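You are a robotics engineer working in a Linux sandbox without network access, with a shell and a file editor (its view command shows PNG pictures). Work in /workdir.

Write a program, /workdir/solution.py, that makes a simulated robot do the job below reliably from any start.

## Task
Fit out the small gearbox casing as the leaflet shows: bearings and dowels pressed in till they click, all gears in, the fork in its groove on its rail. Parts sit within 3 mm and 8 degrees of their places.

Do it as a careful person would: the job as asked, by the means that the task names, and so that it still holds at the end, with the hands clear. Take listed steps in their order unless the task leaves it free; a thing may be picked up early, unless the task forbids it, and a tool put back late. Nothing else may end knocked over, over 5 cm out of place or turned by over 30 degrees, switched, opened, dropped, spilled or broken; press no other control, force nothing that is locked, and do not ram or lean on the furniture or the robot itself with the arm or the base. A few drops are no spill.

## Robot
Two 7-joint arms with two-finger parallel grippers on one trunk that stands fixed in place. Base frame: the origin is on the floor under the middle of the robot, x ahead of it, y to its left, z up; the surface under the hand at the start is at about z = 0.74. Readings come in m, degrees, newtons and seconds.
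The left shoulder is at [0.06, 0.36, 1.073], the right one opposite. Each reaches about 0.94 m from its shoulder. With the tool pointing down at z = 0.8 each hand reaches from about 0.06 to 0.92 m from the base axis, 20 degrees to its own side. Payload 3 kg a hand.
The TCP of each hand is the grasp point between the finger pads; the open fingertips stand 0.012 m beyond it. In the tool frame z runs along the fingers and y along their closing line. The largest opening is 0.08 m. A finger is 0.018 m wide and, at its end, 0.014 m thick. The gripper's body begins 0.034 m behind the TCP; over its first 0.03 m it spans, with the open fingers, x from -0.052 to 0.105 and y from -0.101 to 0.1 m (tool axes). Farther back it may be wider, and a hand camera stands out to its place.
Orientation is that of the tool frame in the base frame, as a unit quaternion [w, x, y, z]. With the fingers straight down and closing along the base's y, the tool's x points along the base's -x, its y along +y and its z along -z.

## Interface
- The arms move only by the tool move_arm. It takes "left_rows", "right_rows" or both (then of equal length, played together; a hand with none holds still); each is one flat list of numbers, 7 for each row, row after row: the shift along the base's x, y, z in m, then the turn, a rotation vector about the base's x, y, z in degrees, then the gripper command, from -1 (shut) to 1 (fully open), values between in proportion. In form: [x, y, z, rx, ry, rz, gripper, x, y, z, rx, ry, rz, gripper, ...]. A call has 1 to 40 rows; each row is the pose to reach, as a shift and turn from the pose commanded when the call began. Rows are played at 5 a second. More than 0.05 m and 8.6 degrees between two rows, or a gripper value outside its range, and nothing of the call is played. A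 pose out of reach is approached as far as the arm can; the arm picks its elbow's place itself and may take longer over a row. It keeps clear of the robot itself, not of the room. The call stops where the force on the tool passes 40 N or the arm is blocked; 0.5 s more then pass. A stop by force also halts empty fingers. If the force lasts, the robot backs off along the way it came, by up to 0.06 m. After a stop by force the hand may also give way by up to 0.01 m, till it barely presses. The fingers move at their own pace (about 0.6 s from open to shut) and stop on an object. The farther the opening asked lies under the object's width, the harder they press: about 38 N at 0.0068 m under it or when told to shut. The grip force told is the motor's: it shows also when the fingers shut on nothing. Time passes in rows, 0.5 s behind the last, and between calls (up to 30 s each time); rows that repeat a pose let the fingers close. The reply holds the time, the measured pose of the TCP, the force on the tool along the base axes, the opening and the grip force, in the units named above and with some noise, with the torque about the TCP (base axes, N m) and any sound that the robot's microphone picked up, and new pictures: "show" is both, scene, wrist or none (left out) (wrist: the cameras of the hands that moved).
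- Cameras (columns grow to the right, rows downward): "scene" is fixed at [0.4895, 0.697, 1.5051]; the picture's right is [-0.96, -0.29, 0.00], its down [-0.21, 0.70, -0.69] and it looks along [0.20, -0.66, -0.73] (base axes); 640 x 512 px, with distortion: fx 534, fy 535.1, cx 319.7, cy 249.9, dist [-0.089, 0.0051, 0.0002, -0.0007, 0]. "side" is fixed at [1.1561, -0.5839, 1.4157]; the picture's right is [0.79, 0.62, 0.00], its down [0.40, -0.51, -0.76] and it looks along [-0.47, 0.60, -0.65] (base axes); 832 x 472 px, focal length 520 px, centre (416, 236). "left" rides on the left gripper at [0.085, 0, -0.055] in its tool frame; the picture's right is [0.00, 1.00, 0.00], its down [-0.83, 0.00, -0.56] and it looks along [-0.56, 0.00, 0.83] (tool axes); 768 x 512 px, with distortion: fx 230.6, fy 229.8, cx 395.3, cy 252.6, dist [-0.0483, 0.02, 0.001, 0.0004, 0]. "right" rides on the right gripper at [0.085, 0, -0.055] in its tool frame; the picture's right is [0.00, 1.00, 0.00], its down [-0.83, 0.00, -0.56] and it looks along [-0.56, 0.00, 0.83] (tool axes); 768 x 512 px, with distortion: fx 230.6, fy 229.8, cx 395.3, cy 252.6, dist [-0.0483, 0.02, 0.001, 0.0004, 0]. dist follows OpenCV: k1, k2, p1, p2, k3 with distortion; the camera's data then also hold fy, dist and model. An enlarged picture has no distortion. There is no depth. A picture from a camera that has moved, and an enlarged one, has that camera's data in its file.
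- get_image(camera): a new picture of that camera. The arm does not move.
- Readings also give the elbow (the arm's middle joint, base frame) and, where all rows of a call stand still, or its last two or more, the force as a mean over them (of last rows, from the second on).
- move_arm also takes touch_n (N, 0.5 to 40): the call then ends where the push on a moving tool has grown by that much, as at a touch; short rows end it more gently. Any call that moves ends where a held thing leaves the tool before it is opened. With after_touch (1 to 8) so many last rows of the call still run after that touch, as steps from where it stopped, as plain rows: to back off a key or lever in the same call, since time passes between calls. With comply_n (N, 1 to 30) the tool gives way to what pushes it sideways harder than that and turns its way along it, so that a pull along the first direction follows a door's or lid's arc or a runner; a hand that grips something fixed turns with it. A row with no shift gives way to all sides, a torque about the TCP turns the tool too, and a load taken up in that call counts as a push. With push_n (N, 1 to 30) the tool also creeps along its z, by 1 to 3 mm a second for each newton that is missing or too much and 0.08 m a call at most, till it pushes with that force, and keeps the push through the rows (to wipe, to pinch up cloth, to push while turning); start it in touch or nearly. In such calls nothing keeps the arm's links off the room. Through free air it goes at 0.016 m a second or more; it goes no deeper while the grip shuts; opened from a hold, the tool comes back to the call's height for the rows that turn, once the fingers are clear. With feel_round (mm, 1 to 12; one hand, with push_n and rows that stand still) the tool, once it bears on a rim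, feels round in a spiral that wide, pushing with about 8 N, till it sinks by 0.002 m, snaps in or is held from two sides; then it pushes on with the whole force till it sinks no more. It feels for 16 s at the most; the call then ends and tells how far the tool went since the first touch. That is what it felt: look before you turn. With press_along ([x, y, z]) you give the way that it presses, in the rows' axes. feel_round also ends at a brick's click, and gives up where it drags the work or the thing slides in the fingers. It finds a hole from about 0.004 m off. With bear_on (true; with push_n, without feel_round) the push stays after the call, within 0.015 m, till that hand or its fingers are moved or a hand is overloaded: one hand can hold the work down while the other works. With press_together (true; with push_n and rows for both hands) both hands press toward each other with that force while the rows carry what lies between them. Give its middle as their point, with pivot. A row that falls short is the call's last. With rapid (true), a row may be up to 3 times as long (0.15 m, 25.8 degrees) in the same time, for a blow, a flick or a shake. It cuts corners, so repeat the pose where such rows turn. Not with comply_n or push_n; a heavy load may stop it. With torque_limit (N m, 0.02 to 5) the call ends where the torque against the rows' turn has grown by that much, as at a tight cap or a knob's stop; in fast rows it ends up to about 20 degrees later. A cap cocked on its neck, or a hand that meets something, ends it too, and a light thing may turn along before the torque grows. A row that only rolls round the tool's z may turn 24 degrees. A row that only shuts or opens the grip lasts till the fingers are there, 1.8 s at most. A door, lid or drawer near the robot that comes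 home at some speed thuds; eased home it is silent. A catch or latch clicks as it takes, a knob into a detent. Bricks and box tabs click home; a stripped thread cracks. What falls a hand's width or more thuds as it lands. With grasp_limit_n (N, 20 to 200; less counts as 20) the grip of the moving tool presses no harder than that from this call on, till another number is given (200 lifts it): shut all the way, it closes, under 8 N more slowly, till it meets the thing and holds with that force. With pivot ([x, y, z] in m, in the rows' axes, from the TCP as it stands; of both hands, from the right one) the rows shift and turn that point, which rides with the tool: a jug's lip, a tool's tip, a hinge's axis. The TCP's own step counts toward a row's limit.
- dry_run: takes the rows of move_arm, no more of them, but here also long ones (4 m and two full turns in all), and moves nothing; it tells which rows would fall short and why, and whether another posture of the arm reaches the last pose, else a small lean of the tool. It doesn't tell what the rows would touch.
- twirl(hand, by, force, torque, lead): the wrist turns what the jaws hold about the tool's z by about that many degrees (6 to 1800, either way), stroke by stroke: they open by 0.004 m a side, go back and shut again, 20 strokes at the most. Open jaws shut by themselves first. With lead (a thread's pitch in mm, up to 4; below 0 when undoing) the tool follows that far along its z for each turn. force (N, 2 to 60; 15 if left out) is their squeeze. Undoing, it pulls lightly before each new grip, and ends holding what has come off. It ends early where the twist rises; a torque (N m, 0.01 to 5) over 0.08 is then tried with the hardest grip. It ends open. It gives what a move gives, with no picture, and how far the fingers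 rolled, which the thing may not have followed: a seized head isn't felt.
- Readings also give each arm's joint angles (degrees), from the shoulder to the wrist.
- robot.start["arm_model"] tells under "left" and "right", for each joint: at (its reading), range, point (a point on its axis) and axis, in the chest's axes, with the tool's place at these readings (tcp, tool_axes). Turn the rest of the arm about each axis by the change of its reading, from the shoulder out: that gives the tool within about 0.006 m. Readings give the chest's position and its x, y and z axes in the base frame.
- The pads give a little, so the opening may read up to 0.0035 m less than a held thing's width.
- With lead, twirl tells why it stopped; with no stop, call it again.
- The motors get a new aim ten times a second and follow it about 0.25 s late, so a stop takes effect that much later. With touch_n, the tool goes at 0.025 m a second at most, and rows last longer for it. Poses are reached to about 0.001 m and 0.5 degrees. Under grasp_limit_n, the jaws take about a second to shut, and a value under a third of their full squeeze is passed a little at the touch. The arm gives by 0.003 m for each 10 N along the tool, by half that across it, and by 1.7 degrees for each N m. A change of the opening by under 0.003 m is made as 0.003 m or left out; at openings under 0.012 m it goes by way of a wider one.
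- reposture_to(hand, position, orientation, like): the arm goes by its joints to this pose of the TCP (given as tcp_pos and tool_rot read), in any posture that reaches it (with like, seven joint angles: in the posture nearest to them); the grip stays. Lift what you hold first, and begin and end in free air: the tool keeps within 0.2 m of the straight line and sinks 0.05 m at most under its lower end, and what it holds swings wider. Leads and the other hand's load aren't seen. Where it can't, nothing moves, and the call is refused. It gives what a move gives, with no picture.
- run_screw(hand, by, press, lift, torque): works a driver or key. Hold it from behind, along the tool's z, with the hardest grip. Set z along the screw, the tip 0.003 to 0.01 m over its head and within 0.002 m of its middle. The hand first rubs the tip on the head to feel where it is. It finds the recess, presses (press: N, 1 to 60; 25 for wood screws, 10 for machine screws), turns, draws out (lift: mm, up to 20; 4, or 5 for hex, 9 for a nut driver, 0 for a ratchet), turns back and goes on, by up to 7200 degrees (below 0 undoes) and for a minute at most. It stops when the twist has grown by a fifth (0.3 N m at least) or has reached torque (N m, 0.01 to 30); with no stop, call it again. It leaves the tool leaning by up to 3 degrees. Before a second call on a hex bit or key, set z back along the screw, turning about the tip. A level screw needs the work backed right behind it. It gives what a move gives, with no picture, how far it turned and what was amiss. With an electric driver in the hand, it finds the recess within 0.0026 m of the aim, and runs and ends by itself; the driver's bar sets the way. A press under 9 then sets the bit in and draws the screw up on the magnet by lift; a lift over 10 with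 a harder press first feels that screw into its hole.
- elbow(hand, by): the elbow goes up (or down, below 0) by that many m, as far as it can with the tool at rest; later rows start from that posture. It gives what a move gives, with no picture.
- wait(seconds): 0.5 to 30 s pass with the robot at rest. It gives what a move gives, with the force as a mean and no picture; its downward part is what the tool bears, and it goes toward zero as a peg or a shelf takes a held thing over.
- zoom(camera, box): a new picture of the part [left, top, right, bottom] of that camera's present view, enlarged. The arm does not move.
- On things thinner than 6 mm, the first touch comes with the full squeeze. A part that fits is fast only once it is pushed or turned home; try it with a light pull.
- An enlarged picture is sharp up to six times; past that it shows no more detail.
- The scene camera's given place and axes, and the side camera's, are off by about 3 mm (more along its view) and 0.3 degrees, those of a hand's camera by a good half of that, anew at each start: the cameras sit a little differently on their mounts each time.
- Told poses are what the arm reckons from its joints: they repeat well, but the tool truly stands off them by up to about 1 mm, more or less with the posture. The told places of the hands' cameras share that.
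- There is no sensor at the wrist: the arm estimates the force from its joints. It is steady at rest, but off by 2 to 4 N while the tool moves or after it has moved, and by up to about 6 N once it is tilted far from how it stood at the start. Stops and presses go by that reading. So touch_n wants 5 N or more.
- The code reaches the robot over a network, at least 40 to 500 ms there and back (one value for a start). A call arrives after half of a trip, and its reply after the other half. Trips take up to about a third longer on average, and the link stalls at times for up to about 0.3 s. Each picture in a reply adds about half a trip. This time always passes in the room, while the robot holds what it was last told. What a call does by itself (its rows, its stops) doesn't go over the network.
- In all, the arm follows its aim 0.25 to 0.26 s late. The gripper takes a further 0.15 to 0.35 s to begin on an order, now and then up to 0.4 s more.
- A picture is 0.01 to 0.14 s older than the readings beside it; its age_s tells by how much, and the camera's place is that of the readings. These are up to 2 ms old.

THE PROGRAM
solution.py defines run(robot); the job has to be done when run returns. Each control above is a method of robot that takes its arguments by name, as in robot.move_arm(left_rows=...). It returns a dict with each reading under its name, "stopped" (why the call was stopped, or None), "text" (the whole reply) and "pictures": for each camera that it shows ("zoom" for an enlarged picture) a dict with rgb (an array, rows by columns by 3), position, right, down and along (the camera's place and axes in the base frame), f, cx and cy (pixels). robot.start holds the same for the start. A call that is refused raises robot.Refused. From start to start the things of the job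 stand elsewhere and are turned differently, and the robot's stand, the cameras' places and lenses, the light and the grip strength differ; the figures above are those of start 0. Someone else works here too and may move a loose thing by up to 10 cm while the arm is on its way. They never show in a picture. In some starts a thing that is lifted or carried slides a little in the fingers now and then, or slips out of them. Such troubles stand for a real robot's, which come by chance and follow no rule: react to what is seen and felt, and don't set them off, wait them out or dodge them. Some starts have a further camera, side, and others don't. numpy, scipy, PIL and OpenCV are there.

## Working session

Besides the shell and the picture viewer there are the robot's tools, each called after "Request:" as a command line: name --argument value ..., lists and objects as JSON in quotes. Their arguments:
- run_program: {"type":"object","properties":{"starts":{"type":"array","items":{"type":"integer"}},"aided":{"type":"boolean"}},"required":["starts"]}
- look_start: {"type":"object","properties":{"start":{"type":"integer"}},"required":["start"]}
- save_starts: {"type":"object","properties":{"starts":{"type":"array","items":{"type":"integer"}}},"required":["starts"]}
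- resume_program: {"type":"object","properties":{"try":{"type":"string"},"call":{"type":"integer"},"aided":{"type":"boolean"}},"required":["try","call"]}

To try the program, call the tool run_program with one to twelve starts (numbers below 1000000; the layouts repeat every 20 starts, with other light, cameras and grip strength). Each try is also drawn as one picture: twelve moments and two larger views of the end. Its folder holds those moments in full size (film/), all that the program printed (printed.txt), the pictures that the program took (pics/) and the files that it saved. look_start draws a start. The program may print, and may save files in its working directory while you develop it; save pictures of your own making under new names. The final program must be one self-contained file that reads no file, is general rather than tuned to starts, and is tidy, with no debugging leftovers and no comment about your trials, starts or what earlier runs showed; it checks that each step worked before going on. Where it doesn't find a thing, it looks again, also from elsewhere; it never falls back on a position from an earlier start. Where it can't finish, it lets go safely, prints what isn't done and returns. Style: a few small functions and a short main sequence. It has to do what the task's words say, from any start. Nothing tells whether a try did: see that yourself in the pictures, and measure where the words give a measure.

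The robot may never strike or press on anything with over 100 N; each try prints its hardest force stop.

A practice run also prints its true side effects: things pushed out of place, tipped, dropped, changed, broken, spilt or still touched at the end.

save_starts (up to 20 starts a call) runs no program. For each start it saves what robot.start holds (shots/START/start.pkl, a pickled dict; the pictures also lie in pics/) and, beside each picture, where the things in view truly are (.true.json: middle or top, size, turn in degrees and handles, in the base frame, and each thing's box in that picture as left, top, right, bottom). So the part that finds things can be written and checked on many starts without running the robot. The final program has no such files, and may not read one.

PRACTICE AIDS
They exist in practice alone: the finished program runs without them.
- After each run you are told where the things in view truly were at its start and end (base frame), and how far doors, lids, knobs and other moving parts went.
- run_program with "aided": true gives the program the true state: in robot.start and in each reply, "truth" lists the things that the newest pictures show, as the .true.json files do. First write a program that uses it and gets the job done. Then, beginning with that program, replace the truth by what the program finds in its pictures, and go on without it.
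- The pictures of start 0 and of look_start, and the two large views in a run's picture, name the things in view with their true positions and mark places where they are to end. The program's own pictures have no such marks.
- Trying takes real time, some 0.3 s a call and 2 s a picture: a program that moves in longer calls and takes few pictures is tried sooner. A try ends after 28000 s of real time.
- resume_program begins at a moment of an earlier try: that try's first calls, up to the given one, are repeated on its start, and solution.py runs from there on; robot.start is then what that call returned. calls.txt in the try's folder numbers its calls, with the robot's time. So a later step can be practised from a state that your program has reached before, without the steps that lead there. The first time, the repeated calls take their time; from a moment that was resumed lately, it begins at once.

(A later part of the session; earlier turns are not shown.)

```bash
cd /workdir && cat src/a_vision.py src/b_models.py src/c_detect.py
```

```text
"""Fits out the small gearbox casing. Lengths are in mm and angles in degrees, in the base frame."""
import contextlib
import functools
import itertools
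import re
from typing import NamedTuple

import cv2
import numpy as np
from scipy.spatial.transform import Rotation

UP = np.array([0.0, 0.0, 1.0])
CAMERA_AT = np.array([85.0, 0.0, -55.0])
CAMERA_AXES = Rotation.from_matrix([[0, 1, 0], [-0.82693, 0, -0.56231], [-0.56231, 0, 0.82693]]).as_matrix()


def unit(v):
    return v / np.maximum(np.linalg.norm(v, axis=-1, keepdims=True), 1e-9)


def turn(rotvec):
    return Rotation.from_rotvec(np.array(rotvec, float), degrees=True).as_matrix()


def leaning(heading, tilt):
    """The rotation that tilts z toward that heading."""
    return turn(heading * UP) @ turn((0, tilt, 0))


def apart(a, b):
    """The distance of two points, seen from above."""
    return float(np.hypot(a[0] - b[0], a[1] - b[1]))


class Trouble(Exception):
    """A step has not worked out."""


class Pose:
    """A rigid placement; calling it maps local points to the outer frame."""

    def __init__(self, pos=(0, 0, 0), rot=np.eye(3)):
        self.pos, self.rot = np.array(pos, float), np.array(rot, float)

    def __call__(self, pts):
        return np.asarray(pts, float) @ self.rot.T + self.pos

    def __mul__(self, other):
        return Pose(self(other.pos), self.rot @ other.rot)

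    def inv(self):
        return Pose(-self.pos @ self.rot, self.rot.T)

    def shifted(self, by):
        return Pose(self.pos + by, self.rot)

    def raised(self, by):
        return self.shifted(by * UP)

    def angle_to(self, other):
        return float(np.degrees(Rotation.from_matrix(self.rot.T @ other.rot).magnitude()))

    @property
    def yaw(self):
        return float(np.degrees(np.arctan2(self.rot[1, 0], self.rot[0, 0])))

    @property
    def axis(self):
        return self.rot[:, 2]

    @property
    def heading(self):
        return float(np.degrees(np.arctan2(self.rot[1, 2], self.rot[0, 2])))

    @property
    def tilt(self):
        return float(np.degrees(np.arccos(np.clip(self.rot[2, 2], -1, 1))))


def circle(r, z, weight=1, dark=0, x=0, y=0):
    """Edge samples: rows of point, tangent, weight and dark side (1 inside, -1 outside, 0 either)."""
    a = np.linspace(0, 2 * np.pi, int(np.clip(3 * r, 16, 64)), endpoint=False)
    c, s, one = np.cos(a), np.sin(a), np.ones_like(a)
    return np.c_[x + r * c, y + r * s, z * one, -s, c, 0 * a, weight * one, dark * one]


def line(a, b, weight=1, dark=0, step=2):
    a, b = np.array(a, float), np.array(b, float)
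    n = max(1, round(np.linalg.norm(b - a) / step))
    return np.c_[a + np.outer((np.arange(n) + 0.5) / n, b - a), np.tile([*unit(b - a), weight, dark], (n, 1))]


def spaced(first, last, step):
    return np.linspace(first, last, 1 + int(np.ceil(abs(last - first) / step)))


def disc(radius, z, step, filled):
    return np.array([(r * np.cos(a), r * np.sin(a), z) for r in (spaced(0, radius, step) if filled else [radius])
                     for a in spaced(0, 2 * np.pi, step / max(r, 0.1))])


def placed(edges, pose):
    return np.c_[pose(edges[:, :3]), edges[:, 3:6] @ pose.rot.T, edges[:, 6:]]


def contrast(change, dark):
    """How much a change of log colour looks like an edge with that dark side."""
    r, g, b = change[..., 0], change[..., 1], change[..., 2]
    mean = (r + g + b) / 3
    return np.sqrt(mean ** 2 + (r - g) ** 2 + (b - g) ** 2) * (mean * dark >= 0)


class View:
    """A picture without distortion and the camera that took it."""

    def __init__(self, picture, eye_fix=np.zeros(3)):
        self.rgb = np.ascontiguousarray(picture['rgb'])
        self.f, self.centre = picture['f'], np.array([picture['cx'], picture['cy']])
        self.axes = Rotation.from_matrix([picture[k] for k in ('right', 'down', 'along')]).as_matrix()
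        rot = self.axes.T @ CAMERA_AXES
        self.tool = Pose(1000 * np.array(picture['position']) - rot @ CAMERA_AT, rot)
        self.eye = self.tool(CAMERA_AT + eye_fix)
        self.log = np.log(self.rgb.astype(np.float32) + 20)
        self.blurs = {}

    def project(self, pts):
        q = (pts - self.eye) @ self.axes.T
        return (self.centre + self.f * q[..., :2] / np.maximum(q[..., 2:], 1)).astype(np.float32)

    def scale(self, point):
        """Pixels for each mm at that point."""
        return self.f / max((point - self.eye) @ self.axes[2], 1)

    def shows(self, pts):
        uv = self.project(pts)
        return np.all((uv > 3) & (uv < np.array(self.rgb.shape[1::-1]) - 4), axis=-1)

    def ground_point(self, uv, z):
        ray = np.append((np.array(uv) - self.centre) / self.f, 1) @ self.axes
        return self.eye + ray * (z - self.eye[2]) / min(ray[2], -1e-3)

    def blurred(self, sigma):
        level = max(0, round(2 * np.log2(sigma / 0.8)))
        if level not in self.blurs:
            self.blurs[level] = cv2.GaussianBlur(self.log, (0, 0), 0.8 * 2 ** (level / 2))
        return self.blurs[level]

    def colours(self):
        """How grey, red and bronze each pixel is, as against the wood around."""
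        r, g, b = cv2.split(cv2.GaussianBlur(np.log(self.rgb.astype(np.float32) + 3), (0, 0), 1.2))
        warm = r - b - np.percentile((r - b)[::4, ::4], 70)
        red = np.clip((r - 2 * g + b - 0.3) / 0.3, 0, 1)
        dark = np.clip((np.median(g[::4, ::4]) - g - 0.6) / 0.3, 0, 0.5) * (1 - red)
        yellow = np.clip((g - b - np.median((g - b)[::4, ::4]) - 0.3) / 0.3, 0, 1) * (1 - red)
        return {'grey': np.maximum(np.clip((-warm - 0.13) / 0.15, 0, 1), dark), 'red': red,
                'bronze': np.maximum(yellow, np.clip((g - np.log(205)) / 0.1, 0, 1), dtype=np.float32)}

    def sample(self, image, pts):
        return cv2.remap(image, self.project(pts), None, cv2.INTER_LINEAR, borderMode=cv2.BORDER_REPLICATE)

    def lengths(self, edges):
        """What share of its length each edge sample shows."""
        return np.linalg.norm(np.cross(edges[:, 3:6], unit(edges[:, :3] - self.eye)), axis=1)

    def find_edges(self, edges, reach):
        """For each edge sample: the way across it, how far off the picture's edge lies, and its clearness."""
        pts, tangents = edges[:, :3], edges[:, 3:6]
        across = unit(np.cross(pts - self.eye, tangents))
        scale = self.scale(pts.mean(0))
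        step = max(reach / 5, 0.5 / scale)
        offsets = np.arange(-12, 13) * step
        blurred = self.blurred(0.8 * step * scale)
        rays = pts[:, None] + offsets[:, None] * across[:, None]
        profile = sum(self.sample(blurred, rays + k * tangents[:, None]) for k in (-0.4, 0, 0.4)) / 3
        slope = contrast(profile[:, 2:] - profile[:, :-2], edges[:, 7:])
        before, here, after = slope[:, :-2], slope[:, 1:-1], slope[:, 2:]
        clear = here / (here + 0.06) * (here >= before) * (here >= after)
        best = np.arange(len(pts)), (clear * np.exp(-0.5 * (offsets[2:-2] / (6 * step)) ** 2)).argmax(1)
        nudge = 0.5 * (before - after)[best] / np.minimum((before - 2 * here + after)[best], -1e-6)
        return across, offsets[2:-2][best[1]] + step * np.clip(nudge, -1, 1), clear[best]

    def agreement(self, edges):
        """For each edge sample: the way across it, and how well the picture bears it out."""
        across, off, clear = self.find_edges(edges, 0.8)
        return across, clear / (1 + (off * edges[:, 6] / max(0.4, 0.7 / self.scale(edges[:, :3].mean(0)))) ** 2)

    def sweep(self, edges, reach):
        """The shift across the line of sight, within reach, that lays the edge samples best on the picture."""
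        if len(edges) == 0:
            return np.zeros(3)
        middle = edges[:, :3].mean(0)
        step = max(reach / 10, 0.3)
        sight = unit(middle - self.eye)
        side = unit(np.cross(self.axes[1], sight))
        shifts = np.mgrid[-reach:reach + 0.01:step, -reach:reach + 0.01:step].reshape(2, -1).T
        shifts = shifts @ np.array([side, np.cross(sight, side)])
        across = step * 0.8 * unit(np.cross(edges[:, :3] - self.eye, edges[:, 3:6]))
        blurred = self.blurred(0.6 * step * self.scale(middle))
        pts = edges[:, :3] + shifts[:, None]
        slope = contrast(self.sample(blurred, pts + across) - self.sample(blurred, pts - across), edges[:, 7])
        return shifts[(slope / (slope + 0.25) @ edges[:, 6]).argmax()]

    def unscreened(self, samples, screens):
        """The samples that are in the picture and not behind one of the screens."""
        samples = samples[self.shows(samples[:, :3])]
        for screen, at in screens:
            samples = samples[~screen.hides(at.inv()(samples[:, :3]), at.inv()(self.eye))]
        return samples

    def visible(self, shape, pose, screens=()):
        return self.unscreened(placed(shape.outline(pose.inv()(self.eye)), pose), screens)

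    def plainness(self, shape, pose, screens):
        """1 if the shape's bare faces look bare where they are seen squarely; down to 0 if they show edges."""
        eye = pose.inv()(self.eye)
        faces = shape.faces[np.abs(unit(eye - shape.faces)[:, 2]) > 0.55]
        pts = self.unscreened(pose(faces[~shape.hides(faces, eye)]), screens)[None]
        if pts.size < 90:
            return 1
        blurred = self.blurred(0.6 * self.scale(pose.pos))
        slopes = [contrast(self.sample(blurred, pts + a) - self.sample(blurred, pts - a), 0) for a in self.axes[:2]]
        return np.clip(2.2 - 4 * np.mean(np.hypot(*slopes) > 0.25), 0, 1)


class Shape:
    """Upright cylinders (radius, foot, top, edge weight, x, y) with further edges drawn on them.

    Its bare faces are level rings (inner radius, outer radius, height).
    """

    def __init__(self, solids, marks=(), dark=0, faces=()):
        self.solids = np.array([(*s, 0, 0)[:6] for s in solids], float)
        self.dark = dark
        rims = [circle(r, z, w, 0, x, y) for r, *ends, w, x, y in self.solids if w for z in ends]
        self.edges = np.vstack([*rims, *marks])
        rings = [circle(r, z)[:, :3] for *radii, z in faces for r in spaced(*radii, 4)]
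        self.faces = np.vstack([np.zeros((0, 3)), *rings])
        self.height = self.solids[:, 2].max()
        self.skin = np.vstack([circle(r, z, x=x, y=y)[:, :3] for r, foot, top, _, x, y in self.solids
                               for z in np.linspace(foot, top, 2 + int((top - foot) / 6))])

    def cloud(self, step):
        """Points all over the surface, about a step apart."""
        return np.vstack([(x, y, 0) + disc(r, z, step, filled=z in (foot, top)) for r, foot, top, _, x, y in self.solids
                          for z in spaced(foot, top, step)])

    def hides(self, pts, eye):
        r, foot, top, _, x, y = self.solids.T[:, :, None]
        dx, dy, dz = (eye - pts).T + 1e-9
        px, py = pts[:, 0] - x, pts[:, 1] - y
        one, other = (foot + 0.1 - pts[:, 2]) / dz, (top - 0.1 - pts[:, 2]) / dz
        enter, leave = np.maximum(np.minimum(one, other), 0), np.minimum(np.maximum(one, other), 1)
        t = np.clip(-(px * dx + py * dy) / (dx * dx + dy * dy), enter, leave)
        return ((enter < leave) & (np.hypot(px + t * dx, py + t * dy) < r - 0.15)).any(0)

    def outline(self, eye):
        edges = [self.edges]
        for r, foot, top, weight, x, y in self.solids:
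            away = np.hypot(eye[0] - x, eye[1] - y)
            if weight and away > r and top - foot > 3:
                for side in (-1, 1):
                    a = np.arctan2(eye[1] - y, eye[0] - x) + side * np.arccos(r / away)
                    at = x + r * np.cos(a), y + r * np.sin(a)
                    edges.append(line((*at, foot), (*at, top), weight, side * self.dark))
        edges = np.vstack(edges)
        return edges[~self.hides(edges[:, :3], eye)]


def fit(views, shape, pose, spread, frame=None, screens=(), reaches=(1.2, 0.7, 0.4, 0.3)):
    """Refines a pose on the pictures' edges; spread says how far it may be off along and about the frame's axes.

    Returns the pose and the share of the shape's edges that the pictures bear out.
    """
    frame = frame or Pose(pose((0, 0, shape.height / 2)))
    now, x = pose, np.zeros(6)
    for reach in reaches:
        rows = []
        for view in views:
            edges = view.visible(shape, now, screens)
            if len(edges) > 5:
                across, off, clear = view.find_edges(edges, reach)
                lever = np.radians(np.cross(edges[:, :3] - frame.pos, across))
                slopes = np.c_[across @ frame.rot, lever @ frame.rot]
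                blur = max(0.5 * reach, 0.7 / view.scale(frame.pos))
                rows.append(np.c_[slopes, off + slopes @ x, clear, edges[:, 6], blur / edges[:, 6]])
        if not rows:
            return pose, 0
        rows = np.vstack(rows)
        slopes, (off, clear, weight, slack) = rows[:, :6], rows[:, 6:].T
        for _ in range(5):
            agree = clear / (1 + ((off - slopes @ x) / slack) ** 2)
            weighted = slopes.T * agree / (2 * slack) ** 2
            x = np.linalg.solve(weighted @ slopes + np.diag(1 / np.square(spread)), weighted @ off)
        now = frame * Pose(x[:3], turn(x[3:])) * frame.inv() * pose
    return now, agree @ weight / weight.sum() * np.mean([view.plainness(shape, now, screens) for view in views])


def by_quality(result):
    return result[1]


def cheapest(options):
    return min(options, key=lambda option: option[0])


class Fork(Shape):
    """The selector fork: a hub, and a two-pronged plate that points along x."""

    HALF = [(8.5, 6.2), (23.5, 11), (34.5, 20), (50, 20), (50, 15.5), (46.5, 13.3), (37, 13.3), (28.5, 6), (28.5, 0)]
    UNDER, OVER = 12.6, 17.6

    def __init__(self):
        plate = [(r, self.UNDER, self.OVER, 0, x, k * y) for r, x, y in
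                 ((6, 14, 2), (7, 21, 3), (3, 29, 11), (3, 35, 15.5), (3, 41, 16.6), (3, 47, 17)) for k in (1, -1)]
        corners = self.HALF + [(x, -y) for x, y in self.HALF[-2::-1]]
        self.rim = np.vstack([line((*a, 0), (*b, 0)) for a, b in zip(corners, corners[1:])])
        super().__init__([(10.35, 0.85, 27.1, 1)] + plate,
                         [circle(6.2, 28.1), circle(5.3, 27, dark=1), circle(6.2, -0.15), circle(5.3, 0.95, dark=1)])

    def outline(self, eye):
        near, far = (self.OVER, self.UNDER) if eye[2] > self.OVER else (self.UNDER, self.OVER)
        facing = (np.cross(UP, self.rim[:, 3:6]) * (eye - self.rim[:, :3])).sum(1) > 0
        plate = np.vstack([placed(self.rim, Pose(near * UP)), placed(self.rim[facing], Pose(far * UP))])
        return np.vstack([super().outline(eye), plate[~self.hides(plate[:, :3], eye)]])


class Kind:
    """A kind of part.

    Its colour shows at the core's rings (radius, height, x). A good fit from afar reaches the usual quality. It can
    rest at the tilts given; after a fall also at the odd ones, or rolled about its x axis (tilt, roll). It is gripped
    with the TCP at that height on its axis, where it has that width.
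    """

    def __init__(self, name, shape, colour, core, usual, tilts, odd_tilts, grip, width, fill=0.7, two_way=False,
< truncated lines 336-531 >
...che
def hand_points(opening):
    """Points on the hand in the tool frame: tapering fingers, body, the box on it, camera, its bracket and wrist."""
    finger = box_points(-9, 9, 14.5, -34, 12, 3)
    finger[:, 1] = opening / 2 + finger[:, 1] * (1 + (12 - finger[:, 2]) / 55)
    half = np.vstack([finger, box_points(-23, 23, 101, -110, -34, 10), box_points(-52, -23, 35, -110, -42, 10),
                      box_points(60, 105, 25, -90, -47, 10), box_points(23, 60, 20, -110, -60, 10),
                      box_points(-48, 48, 40, -260, -80, 16)])
    return np.vstack([half, half * (1, -1, 1)])


@functools.cache
def hand_screen(opening):
    """The hand as a shape that hides things from its camera."""
    tip = [(4.5, -6, 11, x, out) for out in (4, 10.5) for x in (-5, 5)]
    finger = tip + [(11, -22, -6, 0, 13), (11, -36, -22, 0, 17)]
    return Shape([(r, z0, z1, 0, x, k * (opening / 2 + out)) for k in (1, -1) for r, z0, z1, x, out in finger]
                 + [(24, -110, -34, 0, 0, y) for y in range(-80, 81, 20)], [circle(1, 0)])


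def find_casing(view):
    """The casing's pose from its grey outline and then its edges, and how well the picture bears it out."""
    cells = np.mgrid[-380:381:2, -380:381:2]
    middle = view.ground_point(np.array(view.rgb.shape[1::-1]) / 2, TABLE_Z + 50)
    plane = middle + np.stack([*cells, 0 * cells[0]], -1)
    grey = view.sample(view.colours()['grey'], plane) * view.shows(plane)
    patch = np.stack([*np.mgrid[-150:151:2, -150:151:2], np.zeros((151, 151))], -1)
    tries = []
    for yaw in range(-180, 180, 5):
        local = patch @ turn(yaw * UP)
        template = (2.0 * in_casing(local, 3) - in_casing(local, 25)).astype(np.float32)
        _, score, _, (j, i) = cv2.minMaxLoc(cv2.matchTemplate(grey, template, cv2.TM_CCORR))
        tries.append((score, yaw, plane[i + 75, j + 75] - 50 * UP))
    results = []
    for _, yaw, pos in sorted(tries, key=lambda t: -t[0])[:5]:
        pose = Pose(pos, turn(yaw * UP))
        pose = pose.shifted(view.sweep(view.visible(CASING, pose), 10))
        results.append(fit([view], CASING, pose, (6, 6, 3, 0.2, 0.2, 4), reaches=(3, 2, 1.4, 1, 0.7)))
    return max(results, key=by_quality)


def find_leaflet(view, casing):
    """The pose behind the casing at which the leaflet's border is best seen as grey against the wood."""
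    grey, tries = view.colours()['grey'], []
    shifts = np.mgrid[100:270:2.5, -220:100:4, 0:1].reshape(3, -1).T @ casing.rot.T
    for yaw in range(-26, 27):
        pose = casing * Pose(rot=turn(yaw * UP))
        inner, outer = (view.sample(grey, shifts[:, None] + pose(Leaflet.border(inward))) for inward in (3, -3))
        scores = (inner - outer).mean(1)
        tries.append((pose.shifted(shifts[scores.argmax()]), scores.max()))
    return max(tries, key=by_quality)


def at_rest(kind, pose, casing):
    """The pose made exactly upright or lying where it is nearly so, or where a dowel has nothing to lean on."""
    middle, slack = kind.core.mean(0), 10 if kind is DOWEL else 110 / kind.size
    flat_ground = np.ptp(ground(casing, pose(middle) + circle(16, 0)[:, :3])) == 0
    alone = kind is DOWEL and flat_ground and not in_casing(casing.inv()(pose(middle)), 35)
    for tilt, more in ((0, 15), (180, 15), (90, 55)):
        if abs(pose.tilt - tilt) < slack + alone * more:
            rot = turn(unit(np.cross(UP, pose.axis)) * (tilt - pose.tilt)) @ pose.rot
            return Pose(pose(middle) - rot @ middle, rot)
    return None


class Part:
    """A part where it was seen from an eye point; a score near 1 is as good a match as is usual for its kind."""

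    def __init__(self, kind, pose, score=1.0, eye=np.zeros(3)):
        self.kind, self.pose, self.score, self.eye = kind, pose, score, eye

    @property
    def middle(self):
        return self.pose(self.kind.core.mean(0))

    @property
    def cloud(self):
        return self.pose(self.kind.cloud)

    def same_as(self, other, slack=8):
        return self.kind is other.kind and np.linalg.norm(self.middle - other.middle) < slack

    def covers(self, other, eye):
        """Whether this part stands in the same place of a picture as the other."""
        pts = other.pose(other.kind.core)
        behind = self.pose.inv()(pts + 150 * unit(pts - eye))
        return self.kind.shape.hides(behind, self.pose.inv()(eye)).mean() > 0.4


class Finder:
    """Looks for loose parts in a picture laid flat on the bench: spots by colour, poses by edge direction, a fit."""

    CELL, SPAN, LEAST = 1.2, 14, 0.65

    def __init__(self, view, casing, leaflet, fitted, around, radius):
        self.view, self.casing, self.leaflet, self.around, self.radius = view, casing, leaflet, around, radius
        self.fitted, things = fitted, [(CASING, casing)] + [(part.kind.shape, part.pose) for part in fitted]
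        self.backdrop = np.vstack([view.visible(*thing, set(things) - {thing}) for thing in things])
        self.colours, half = view.colours(), int((radius + 70) / self.CELL)
        self.corner = np.array([*(around[:2] - half * self.CELL), casing.pos[2] + 20])
        rows, columns = np.mgrid[:2 * half, :2 * half]
        plane = self.corner + self.CELL * np.dstack([rows, columns, 0 * rows])
        shown = view.shows(plane).astype(np.float32)
        log = view.sample(view.blurred(0.7 * self.CELL * view.scale(around)), plane)
        gx, gy = cv2.Sobel(log, -1, 0, 1, scale=0.25), cv2.Sobel(log, -1, 1, 0, scale=0.25)
        slopes = shown * [contrast(gx * np.cos(a) + gy * np.sin(a), 0) for a in np.arange(8) * np.pi / 8]
        self.busy = (slopes / (slopes + 0.25)).max(0)
        layers = [cv2.GaussianBlur(cv2.dilate(self.busy * (s / (slopes.max(0) + 1e-6)) ** 4, np.ones((2, 2))),
                                   (0, 0), 0.7, borderType=cv2.BORDER_REPLICATE) for s in slopes]
        self.masks = {name: shown * view.sample(mask, plane) for name, mask in self.colours.items()}
        layers = np.concatenate([layers - 0.5 * np.mean(layers, 0), list(self.masks.values())]).astype(np.float32)
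        padded = np.pad(layers, ((0, 0), (self.SPAN, self.SPAN), (self.SPAN, self.SPAN)))
        self.windows = np.lib.stride_tricks.sliding_window_view(padded, (2 * self.SPAN + 1,) * 2, (1, 2))

    def at_height(self, pts, z):
        """The points at that height that lie on the same lines of sight."""
        eye = self.view.eye
        return eye + (pts - eye) * (z - eye[2]) / np.minimum(pts[..., 2:] - eye[2], -1)

    def cells(self, pts):
        return (self.at_height(pts, self.corner[2]) - self.corner)[..., :2] / self.CELL

    def windows_at(self, layer, pts):
        return self.windows[(layer, *np.clip(np.rint(self.cells(pts)).astype(int), 0, len(self.busy) - 1).T)]

    def spots(self, colour):
        """The middles of coloured patches with edges in them, large ones first."""
        mask = self.masks[colour] * np.clip(cv2.GaussianBlur(self.busy, (0, 0), 8) / 0.15, 0, 1) ** 2
        spots = []
        for sigma, least in ((20, 0.3), (11, 0.13), (6, 0.25), (2.5, 0.3)):
            level = cv2.GaussianBlur(mask, (0, 0), sigma)
            for cell in np.argwhere((level == cv2.dilate(level, np.ones((15, 15)))) & (level > least)):
                spot = self.corner + self.CELL * np.append(cell, 0)
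                if apart(spot, self.around) < self.radius + 20 and all(
                        np.linalg.norm(spot - other) > 9 for other in spots):
                    spots.append(spot)
        return spots

    def levels(self, spot, relief):
        """The heights that a part seen at the spot may rest on; with a relief, also what is in line behind it."""
        levels = set(np.round(ground(self.casing, spot + 18 * circle(1, 0)[::4, :3]), 1))
        if relief:
            sight = self.at_height(spot, self.casing.pos[2] + np.c_[np.arange(100, 0, -1)])
            behind = sight[relief.gaps(Pose(), sight, 1) < 0][:1, 2]
            levels.update(z for z in behind if z > max(levels) + 6)
        return levels

    def guesses(self, kind, rest, spot, levels):
        """The poses at all headings in which a part rests so, with its coloured core on the spot."""
        core = kind.core.mean(0)
        reach = kind.rim[0] if kind is FORK else abs(rest[0, 2]) * (kind.shape.height / 2 + 14)
        count = max(8, int(reach)) if reach else 1
        for yaw in np.arange(count) * (180 if kind.two_way and abs(rest[2, 2]) < 0.01 else 360) / count:
            rot = turn(yaw * UP) @ rest
            rise = (rot @ core)[2] - (kind.shape.skin @ rot[2]).min()
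            for level in levels:
                yield Pose(self.at_height(spot, level + rise) - rot @ core, rot)

    def match(self, kind, pose):
        """Slides a guess over the picture; returns its best score and pose."""
        core = pose(kind.core)
        filled = self.windows_at(8 + list(self.masks).index(kind.colour), core).mean(0) / kind.fill
        edges = self.view.visible(kind.shape, pose) if filled.max() > 0.7 else []
        if len(edges) < 20:
            return 0, pose
        along = self.cells(edges[:, :3] + edges[:, 3:6]) - self.cells(edges[:, :3])
        layer = np.round(np.arctan2(along[:, 0], -along[:, 1]) / np.pi * 8).astype(int) % 8
        weight = (np.sqrt(edges[:, 6]) * np.linalg.norm(along, axis=1)).astype(np.float32)
        score = np.tensordot(weight / weight.sum(), self.windows_at(layer, edges[:, :3]), 1) * np.minimum(filled, 1)
        shift = self.CELL * np.append(np.subtract(np.unravel_index(score.argmax(), score.shape), self.SPAN), 0)
        middle = core.mean(0)
        pose = pose.shifted(self.at_height(self.at_height(middle, self.corner[2]) + shift, middle[2]) - middle)
        skin = pose(kind.shape.skin[::3])
        rests = abs((skin[:, 2] - ground(self.casing, skin)).min()) < 4
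        return score.max() * (1 if rests else 0.9), pose

    def confirm(self, kind, pose):
        """Fits a pose and scores it by its colour and its edges, with those of each direction counting alike."""
        view, spread, screens = self.view, [3] * 3 + [300 / kind.size] * 3, [(Blocks, self.casing)]
        pose, quality = fit([view], kind.shape, pose, spread, screens=screens, reaches=(1.8, 1.2, 0.8, 0.8))
        if kind is DOWEL and (rest := at_rest(kind, pose, self.casing)):
            pose, quality = fit([view], kind.shape, rest, (3, 3, 3, 1, 1, 10), None, screens, (1.8, 1.2, 0.8, 0.8))
        edges = view.visible(kind.shape, pose, screens)
        if kind.likeness(quality, pose, view) < 0.5 or len(edges) < 15 or self.on_leaflet(edges[:, :3]):
            return Part(kind, pose, 0)
        across, agree = view.agreement(edges)
        weight = edges[:, 6] * view.lengths(edges)
        group = np.rint(np.arctan2(*view.axes[:2] @ across.T) / np.pi * 4).astype(int) % 4
        even = np.mean(np.bincount(group, agree * weight, 4) / (np.bincount(group, weight, 4) + 0.5))
        filled = view.sample(self.colours[kind.colour], pose(kind.core)[None]).mean()
        score = kind.likeness(min(quality, 1.25 * even), pose, view) * min(filled / kind.fill, 1)
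        mere_circle = kind in RODS and pose.tilt > 12 and abs(unit(pose.pos - view.eye) @ pose.axis) > 0.96
        return Part(kind, pose, score * self.opacity(kind, pose) * (0.6 if mere_circle else 1), view.eye)

    def opacity(self, kind, pose):
        """1 for a large part that hides the edges behind it; down to a half if the picture shows them even so."""
        edges = self.backdrop[self.backdrop[:, 6] >= 0.7]
        hidden = edges[kind.shape.hides(pose.inv()(edges[:, :3]), pose.inv()(self.view.eye))]
        if kind.size < 50 or len(hidden) == 0:
            return 1
        return 1 - np.clip(2.5 * np.sum(self.view.agreement(hidden)[1] - 0.33) / (len(hidden) + 10), 0, 0.5)

    def evidence(self, part):
        """How much of the picture a part explains."""
        length = self.view.lengths(self.view.visible(part.kind.shape, part.pose)).sum()
        return (min(part.score, 1.05) - 0.55) * length ** 0.6

    def on_leaflet(self, pts):
        """Whether the leaflet shows where many of these points would."""
        return Leaflet.hides(self.leaflet.inv()(pts), self.leaflet.inv()(self.view.eye)).mean() > 0.3

    def on_casing(self, spot):
        """Whether the casing itself shows at that spot."""
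        rim, foot, eye = self.casing.inv()([*self.at_height(spot, self.casing.pos[2] + np.c_[[55, 25]]), self.view.eye])
        return in_casing(rim, 4) or in_casing(foot) or CASING.hides(foot[None], eye)[0]

    def again(self, hints):
        """The parts that are looked for just where they were or may be."""
        return [self.confirm(hint.kind, self.match(hint.kind, hint.pose)[1]) for hint in hints
                if self.view.shows(hint.middle)]

    def search(self, kinds, known, relief=None, inside=False):
        """Candidates of those kinds besides the known parts, outside the casing or also inside it.

        With a relief they may have fallen, and lie any way up on whatever it holds.
        """
        found = []
        for colour in sorted({kind.colour for kind in kinds}):
            for spot in self.spots(colour):
                probe = Part(DOWEL, Pose(spot - DOWEL.core.mean(0)))
                if any(p.covers(probe, self.view.eye) for p in self.fitted + known + found if p.score > 0.95):
                    continue
                if self.on_leaflet(self.at_height(spot, self.casing.pos[2] + np.c_[[50]])):
                    continue
                if colour == 'grey' and not inside and self.on_casing(spot):
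                    continue
                levels = self.levels(spot, relief)
                for kind in (k for k in kinds if k.colour == colour):
                    best = [max((self.match(kind, pose) for pose in self.guesses(kind, rest, spot, levels)),
                                key=lambda match: match[0]) for rest in kind.rests + kind.odd_rests * bool(relief)]
                    least = max(0.15, 0.8 * max(score for score, _ in best))
                    found += [self.confirm(kind, pose) for score, pose in best if score > least]
        if relief:
            found += [self.confirm(part.kind, part.pose) for part in found if part.score > 0.55]
        return found

    def choose(self, found):
        """The candidates that best explain the picture and are seen whole."""
        view, kept = self.view, []
        for part in sorted((p for p in found if p.score > self.LEAST), key=self.evidence, reverse=True):
            if not any(other.covers(part, view.eye) or part.covers(other, view.eye) for other in kept) and not any(
                    other.covers(part, view.eye) or other.same_as(part, 15) for other in self.fitted):
                kept.append(part)
        return [part for part in kept if view.shows(part.pose(part.kind.shape.skin)).all()
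                and apart(part.middle, self.around) < self.radius and on_table(self.casing.inv()(part.middle))]
```

```bash
cd /workdir && cat src/b_models.py; head -30 src/c_detect.py
```

```text
class Fork(Shape):
    """The selector fork: a hub, and a two-pronged plate that points along x."""

    HALF = [(8.5, 6.2), (23.5, 11), (34.5, 20), (50, 20), (50, 15.5), (46.5, 13.3), (37, 13.3), (28.5, 6), (28.5, 0)]
    UNDER, OVER = 12.6, 17.6

    def __init__(self):
        plate = [(r, self.UNDER, self.OVER, 0, x, k * y) for r, x, y in
                 ((6, 14, 2), (7, 21, 3), (3, 29, 11), (3, 35, 15.5), (3, 41, 16.6), (3, 47, 17)) for k in (1, -1)]
        corners = self.HALF + [(x, -y) for x, y in self.HALF[-2::-1]]
        self.rim = np.vstack([line((*a, 0), (*b, 0)) for a, b in zip(corners, corners[1:])])
        super().__init__([(10.35, 0.85, 27.1, 1)] + plate,
                         [circle(6.2, 28.1), circle(5.3, 27, dark=1), circle(6.2, -0.15), circle(5.3, 0.95, dark=1)])

    def outline(self, eye):
        near, far = (self.OVER, self.UNDER) if eye[2] > self.OVER else (self.UNDER, self.OVER)
        facing = (np.cross(UP, self.rim[:, 3:6]) * (eye - self.rim[:, :3])).sum(1) > 0
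        plate = np.vstack([placed(self.rim, Pose(near * UP)), placed(self.rim[facing], Pose(far * UP))])
        return np.vstack([super().outline(eye), plate[~self.hides(plate[:, :3], eye)]])


class Kind:
    """A kind of part.

    Its colour shows at the core's rings (radius, height, x). A good fit from afar reaches the usual quality. It can
    rest at the tilts given; after a fall also at the odd ones, or rolled about its x axis (tilt, roll). It is gripped
    with the TCP at that height on its axis, where it has that width.
    """

    def __init__(self, name, shape, colour, core, usual, tilts, odd_tilts, grip, width, fill=0.7, two_way=False,
                 rolled=()):
        self.name, self.shape, self.colour, self.usual = name, shape, colour, usual
        self.rests, self.odd_rests = ([turn((0, tilt, 0)) for tilt in own] for own in (tilts, odd_tilts))
        self.odd_rests += [turn((0, tilt, 0)) @ turn((roll, 0, 0)) for tilt, roll in rolled]
        self.grip, self.width, self.fill, self.two_way = grip, width, fill, two_way
        self.core = np.vstack([circle(r, z, x=x)[::3, :3] for r, z, x in [(*c, 0)[:3] for c in core]])
        self.rim = shape.skin[np.hypot(*shape.skin[:, :2].T).argmax()]
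        self.cloud = shape.cloud(1.5)
        self.size, self.flat = np.ptp(self.cloud, axis=0).max(), shape.height < width

    def likeness(self, quality, pose, view):
        """A fit's quality as against the usual. Less is asked of a shaft seen from the side: it mirrors the wood."""
        sideways = 1 - (unit(pose(self.core.mean(0)) - view.eye) @ pose.axis) ** 2
        return quality / self.usual / (1 - 0.22 * sideways * (self in (LAYSHAFT, DRIVE_SHAFT)))


BIG_BEARING = Kind(
    'red bearing',
    Shape([(19.96, 0.8, 11, 0.6)], [circle(16.5, 11.1), circle(12, 11.25), circle(8.5, 11.25), circle(19.2, 12, 0.6)]),
    'red', core=[(14.2, 11.2)], usual=0.62, tilts=(0, 22, 45), odd_tilts=(68, 90),
    grip=17.5, width=40, fill=0.4, two_way=True)
SMALL_BEARING = Kind(
    'small bearing',
    Shape([(15.95, 0.7, 9, 0.6)],
          [circle(13, 9.05, dark=1), circle(9, 9.25, dark=-1), circle(6, 9.25), circle(15.2, 10.05, 0.6)]),
    'grey', core=[(11, 9.2)], usual=0.6, tilts=(0, 22, 45), odd_tilts=(68, 90),
    grip=16.5, width=32, fill=0.4, two_way=True)
MAGNET = Kind(
    'ring magnet', Shape([(10.93, 0.8, 9.25, 1)], [circle(4.4, 9.25)], dark=1),
    'grey', core=[(8, 10)], usual=0.64, tilts=(0, 30), odd_tilts=(60, 90), grip=14.5, width=22, two_way=True)
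REVERSE_GEAR = Kind(
    'reverse gear', Shape([(17, 0, 12, 0.3)], [circle(13, 12, dark=-1), circle(7.9, 12, dark=1), circle(5.3, 12)]),
    'grey', core=[(6.6, 12), (15, 12)], usual=0.68, tilts=(0, 22, 45), odd_tilts=(68, 90),
    grip=14.5, width=33.5, fill=0.4, two_way=True)
WHEEL = Kind(
    'final drive wheel',
    Shape([(8.1, 0, 19, 1), (11.5, 19, 22.5, 1), (39.3, 23.8, 37.9, 0.3), (12.95, 38.6, 47.2, 1),
           (9.03, 48.5, 70.5, 0.7)], [circle(8.15, 72, 0.7)], faces=[(18, 34, 38.6), (16, 34, 23.3)]),
    'grey', core=[(20, 37), (34, 37)], usual=0.53, tilts=(0, 18, 38), odd_tilts=(9, 28, 55, 72, 90, 112, 134),
    grip=66, width=18, fill=0.6)
LAYSHAFT = Kind(
    'layshaft',
    Shape([(5.6, 0, 19, 1), (7.5, 19, 22, 0), (13, 22.5, 39, 0.3), (29.3, 42.5, 53.1, 0.3), (6.97, 53.8, 74.4, 1)],
          [circle(6.15, 75.7)], faces=[(11, 24, 54.6), (18, 24, 41.4)]),
    'grey', core=[(13, 50), (25, 44)], usual=0.51, tilts=(0, 20, 60), odd_tilts=(10, 33, 47, 75, 90, 114, 134),
    grip=70, width=14, fill=0.52)
DRIVE_SHAFT = Kind(
    'drive shaft',
    Shape([(5.6, 0, 19, 1), (8.5, 19, 39, 1), (16.9, 39, 53.9, 0.3), (9, 54, 59, 0), (17.95, 59.5, 62.9, 1),
           (12.5, 63, 72, 0.5), (17.95, 71.9, 75.1, 1), (7.47, 76.5, 100.5, 0.7)], [circle(6.65, 101.8, 0.7)]),
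    'grey', core=[(12, 74), (3, 62), (3, 90)], usual=0.44, tilts=(0, 86), odd_tilts=(15, 30, 45, 60, 73, 100),
    grip=93, width=15, fill=0.5)
FORK = Kind(
    'selector fork', Fork(),
    'bronze', core=[(7, 26), (5, 16, 20), (1, 16, 26)], usual=0.55, tilts=(0, 18, 34), odd_tilts=(-18, -36, 55),
    grip=24, width=21, fill=0.5, rolled=((-16, 90), (-16, -90)))
RAIL = Kind(
    'selector rail', Shape([(5, 1, 88.9, 1)], [circle(3.9, 0), circle(3.9, 90.4)]),
    'grey', core=[(2, 89)], usual=0.5, tilts=(0, 90), odd_tilts=(15, 30, 45, 60, 75), grip=86, width=10, two_way=True)
DOWEL = Kind(
    'dowel', Shape([(4.9, 0.95, 21.05, 1)], [circle(3.9, 0), circle(3.9, 22)], dark=1),
    'grey', core=[(2, 6), (2, 16)], usual=0.55, tilts=(0, 90), odd_tilts=(30, 60), grip=18, width=10, two_way=True)
PRONGS = Shape(FORK.shape.solids[:1] * (1, 1, 1, 0, 1, 1), [
    line((x0, k * (y0 + side), Fork.OVER), (x1, k * (y1 + side), Fork.OVER), step=1)
    for k in (1, -1) for side in (-2, 2)
    for x0, y0, x1, y1 in ((12, 4, 26, 8.5), (26, 8.5, 35.7, 16.6), (35.7, 16.6, 47, 16.6))])
SHAFTS, RODS = (WHEEL, LAYSHAFT, DRIVE_SHAFT), (RAIL, DOWEL)

# The casing's frame lies on the table under the middle bearing seat, with y toward the big seat.
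TABLE_Z = 740.0
BIG_SEAT, MIDDLE_SEAT, THIRD_SEAT = (0, 51.9), (0, -0.05), (0, -46.15)
RAIL_BOSS, POST, PIN = (0, -88.2), (34.03, -46.2), (-42.95, -22.1)
NEAR_BOSS, FAR_BOSS, RIBS = (-55.95, -104.15), (62.15, 85.7), [(-48, -95), (52, 80)]
LUGS = [(-75.8, -17.8), (-64, 42.35), (-40.3, 97.55), (17.15, 110.4), (69.6, 8.3), (71.4, -52.3), (36, -102.05),
        (-17.4, -119.2), (-59.4, -74.75)]
WALL = [(-71, -25), (-66, 10), (-58, 55), (-45, 82), (-20, 100), (5, 105), (28, 96), (45, 75), (53, 45), (60, 0),
        (66, -35), (58, -62), (30, -98), (10, -116), (-8, -118), (-25, -104), (-56, -66), (-68, -45)]
RINGS = [(BIG_SEAT, 20.25), (MIDDLE_SEAT, 16.27), (THIRD_SEAT, 16.27)]
CASING = Shape(
    [(9.5, 12, 71.3, 0, *RAIL_BOSS), (8, 12, 60.4, 0, *POST), (4.8, 60, 78, 0, *POST), (3.6, 28, 40, 0, *PIN)]
    + [(9.5, 12, 55.2, 0, *at) for at in (NEAR_BOSS, FAR_BOSS)] + [(6.5, 12, 55.5, 0, *at) for at in LUGS]
    + [(6, 12, 52, 0, *at) for at in RIBS] + [(r + 4, 20, 36, 0, *at) for at, r in RINGS],
    [circle(r, z, weight, dark, *at) for places, z, outer, inner in (
        (LUGS, 55.65, 6.55, 3.1), ([NEAR_BOSS, FAR_BOSS], 55.3, 9.45, 5.33), ([RAIL_BOSS], 71.35, 9.5, 5.25))
     for at in places for r, weight, dark in ((outer, 0.7, 0), (inner, 1, 1))]
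    + [circle(r + more, 36.2, weight, 0, *at) for at, r in RINGS for more, weight in ((0, 0.8), (4.05, 0.5))]
    + [circle(4.05, 78.6, 1, 0, *POST), circle(2.9, 40.25, 1, 0, *PIN)])
# The table's x and y limits. Then the same, with the height of the top, for the board and what is fixed on it.
TABLE = (-238, 400, -580, 590)
FIXTURES = [(-165, 95, -325, 315, 12), (-135, 65, 135, 305, 33), (-140, -50, -295, -255, 20),
            (50.5, 59.5, -284.5, -275.5, 26)]


class Seat(NamedTuple):
    """A place for a part in the casing's frame.

    The part's foot enters at the mouth's height and comes to rest at the foot's. A press fit then goes further in.
    """

    name: str
    kind: Kind
    at: tuple
    foot: float
    mouth: float
    press: float = 0

    @property
    def pose(self):
        return Pose((*self.at, self.foot), turn(90 * UP))

    @property
    def entry(self):
        return np.array([*self.at, self.mouth])


JOB = [Seat('red bearing', BIG_BEARING, BIG_SEAT, 28.7, 36.2, press=0.7),
       Seat('middle bearing', SMALL_BEARING, MIDDLE_SEAT, 30.7, 36.2, press=0.7),
       Seat('third bearing', SMALL_BEARING, THIRD_SEAT, 30.7, 36.2, press=0.7),
       Seat('ring magnet', MAGNET, PIN, 28, 40.2),
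       Seat('final drive wheel', WHEEL, BIG_SEAT, 21.5, 40),
       Seat('layshaft', LAYSHAFT, MIDDLE_SEAT, 21.5, 40),
       Seat('reverse gear', REVERSE_GEAR, POST, 60.6, 78.6),
       Seat('drive shaft', DRIVE_SHAFT, THIRD_SEAT, 21.5, 40),
       Seat('selector fork', FORK, RAIL_BOSS, 71.8, 79),
       Seat('selector rail', RAIL, RAIL_BOSS, 32, 100),
       Seat('far dowel', DOWEL, FAR_BOSS, 49.3, 55.3, press=3.3),
       Seat('near dowel', DOWEL, NEAR_BOSS, 49.3, 55.3, press=3.3)]
# The holes in the board's blocks, and the places where a part can be stood to take it anew.
HOLES = [Seat('wheel hole', WHEEL, (-90, 250), 13.5, 33), Seat('rail hole', RAIL, (-95, 160), 12, 33)]
HOLES += [Seat('shaft hole', kind, at, 13.5, 33) for kind in (LAYSHAFT, DRIVE_SHAFT) for at in ((15, 170), (25, 260))]
STANDS = HOLES + [Seat('near boss', DOWEL, NEAR_BOSS, 49.3, 55.3)]
HOLES += [Seat('dowel hole', DOWEL, (x, -275), 12, 20) for x in (-70, -120)]


def in_casing(pts, margin=0):
    """Which of these points of the casing's frame lie within its wall, seen from above."""
    corners = np.array(WALL, float)
    sides = unit(np.roll(corners, -1, 0) - corners)
    offsets = pts[..., None, :2] - corners
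    return (sides[:, 0] * offsets[..., 1] - sides[:, 1] * offsets[..., 0] < margin).all(-1)


def on_table(point):
    """Whether that point of the casing's frame is over the table."""
    x0, x1, y0, y1 = TABLE
    return x0 < point[0] < x1 and y0 < point[1] < y1


def ground(casing, pts):
    """The height of what is fixed under these points."""
    local = casing.inv()(pts)
    x, y = local[..., 0], local[..., 1]
    height = 20.0 * in_casing(local)
    for x0, x1, y0, y1, top in FIXTURES:
        height = np.maximum(height, top * ((x0 <= x) & (x <= x1) & (y0 <= y) & (y <= y1)))
    return casing.pos[2] + height


class Blocks:
    """The board and what is fixed on it, as a shape that hides what stands down in its holes."""

    @staticmethod
    def hides(pts, _):
        return pts[:, 2] < ground(Pose(), pts) - 3


class Leaflet:
    """The leaflet on its stand, as a wedge. Its frame lies before the middle of its front edge, with x to the back."""

    DEPTH, HALF, TOP, LEAN, MARGIN = 193, 210, 265, 0.57, 5

    @classmethod
    def cloud(cls):
        x, y = np.mgrid[0:cls.DEPTH:1.5, -cls.HALF:cls.HALF:1.5].reshape(2, -1)
        return np.c_[x, y, np.minimum(x / cls.LEAN + 3, cls.TOP)]

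    @classmethod
    def hides(cls, pts, eye):
        x, y, z = (pts + np.linspace(0, 1, 30)[:, None, None] ** 2 * (eye - pts)).T
        return ((cls.LEAN * z + cls.MARGIN < x) & (x < cls.DEPTH) & (np.abs(y) < cls.HALF) & (z < cls.TOP)).any(1)

    @classmethod
    def border(cls, inward):
        """Points along the front edge and up the sides of its face, that far in from them."""
        front = [(inward * cls.LEAN, y, inward) for y in spaced(10 - cls.HALF, cls.HALF - 10, 20)]
        sides = [(z * cls.LEAN, k * (cls.HALF - inward), z) for z in range(10, 70, 10) for k in (1, -1)]
        return np.array(front + sides) + (cls.MARGIN, 0, 0)


def box_points(x0, x1, y1, z0, z1, step):
    """Points on the sides and the far end of a box in the tool frame that reaches from y = 0 to y1."""
    box = np.stack(np.meshgrid(spaced(x0, x1, step), spaced(0, y1, step), spaced(z0, z1, step)), -1).reshape(-1, 3)
    return box[((box == (x0, y1, z1)) | (box == (x1, y1, z1))).any(1)]


@functools.cache
def hand_points(opening):
    """Points on the hand in the tool frame: tapering fingers, body, the box on it, camera, its bracket and wrist."""
    finger = box_points(-9, 9, 14.5, -34, 12, 3)
    finger[:, 1] = opening / 2 + finger[:, 1] * (1 + (12 - finger[:, 2]) / 55)
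    half = np.vstack([finger, box_points(-23, 23, 101, -110, -34, 10), box_points(-52, -23, 35, -110, -42, 10),
                      box_points(60, 105, 25, -90, -47, 10), box_points(23, 60, 20, -110, -60, 10),
                      box_points(-48, 48, 40, -260, -80, 16)])
    return np.vstack([half, half * (1, -1, 1)])


@functools.cache
def hand_screen(opening):
    """The hand as a shape that hides things from its camera."""
    tip = [(4.5, -6, 11, x, out) for out in (4, 10.5) for x in (-5, 5)]
    finger = tip + [(11, -22, -6, 0, 13), (11, -36, -22, 0, 17)]
    return Shape([(r, z0, z1, 0, x, k * (opening / 2 + out)) for k in (1, -1) for r, z0, z1, x, out in finger]
                 + [(24, -110, -34, 0, 0, y) for y in range(-80, 81, 20)], [circle(1, 0)])


def find_casing(view):
    """The casing's pose from its grey outline and then its edges, and how well the picture bears it out."""
    cells = np.mgrid[-380:381:2, -380:381:2]
    middle = view.ground_point(np.array(view.rgb.shape[1::-1]) / 2, TABLE_Z + 50)
    plane = middle + np.stack([*cells, 0 * cells[0]], -1)
    grey = view.sample(view.colours()['grey'], plane) * view.shows(plane)
    patch = np.stack([*np.mgrid[-150:151:2, -150:151:2], np.zeros((151, 151))], -1)
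    tries = []
    for yaw in range(-180, 180, 5):
        local = patch @ turn(yaw * UP)
        template = (2.0 * in_casing(local, 3) - in_casing(local, 25)).astype(np.float32)
        _, score, _, (j, i) = cv2.minMaxLoc(cv2.matchTemplate(grey, template, cv2.TM_CCORR))
        tries.append((score, yaw, plane[i + 75, j + 75] - 50 * UP))
    results = []
    for _, yaw, pos in sorted(tries, key=lambda t: -t[0])[:5]:
        pose = Pose(pos, turn(yaw * UP))
        pose = pose.shifted(view.sweep(view.visible(CASING, pose), 10))
        results.append(fit([view], CASING, pose, (6, 6, 3, 0.2, 0.2, 4), reaches=(3, 2, 1.4, 1, 0.7)))
    return max(results, key=by_quality)


def find_leaflet(view, casing):
    """The pose behind the casing at which the leaflet's border is best seen as grey against the wood."""
    grey, tries = view.colours()['grey'], []
    shifts = np.mgrid[100:270:2.5, -220:100:4, 0:1].reshape(3, -1).T @ casing.rot.T
    for yaw in range(-26, 27):
        pose = casing * Pose(rot=turn(yaw * UP))
        inner, outer = (view.sample(grey, shifts[:, None] + pose(Leaflet.border(inward))) for inward in (3, -3))
```

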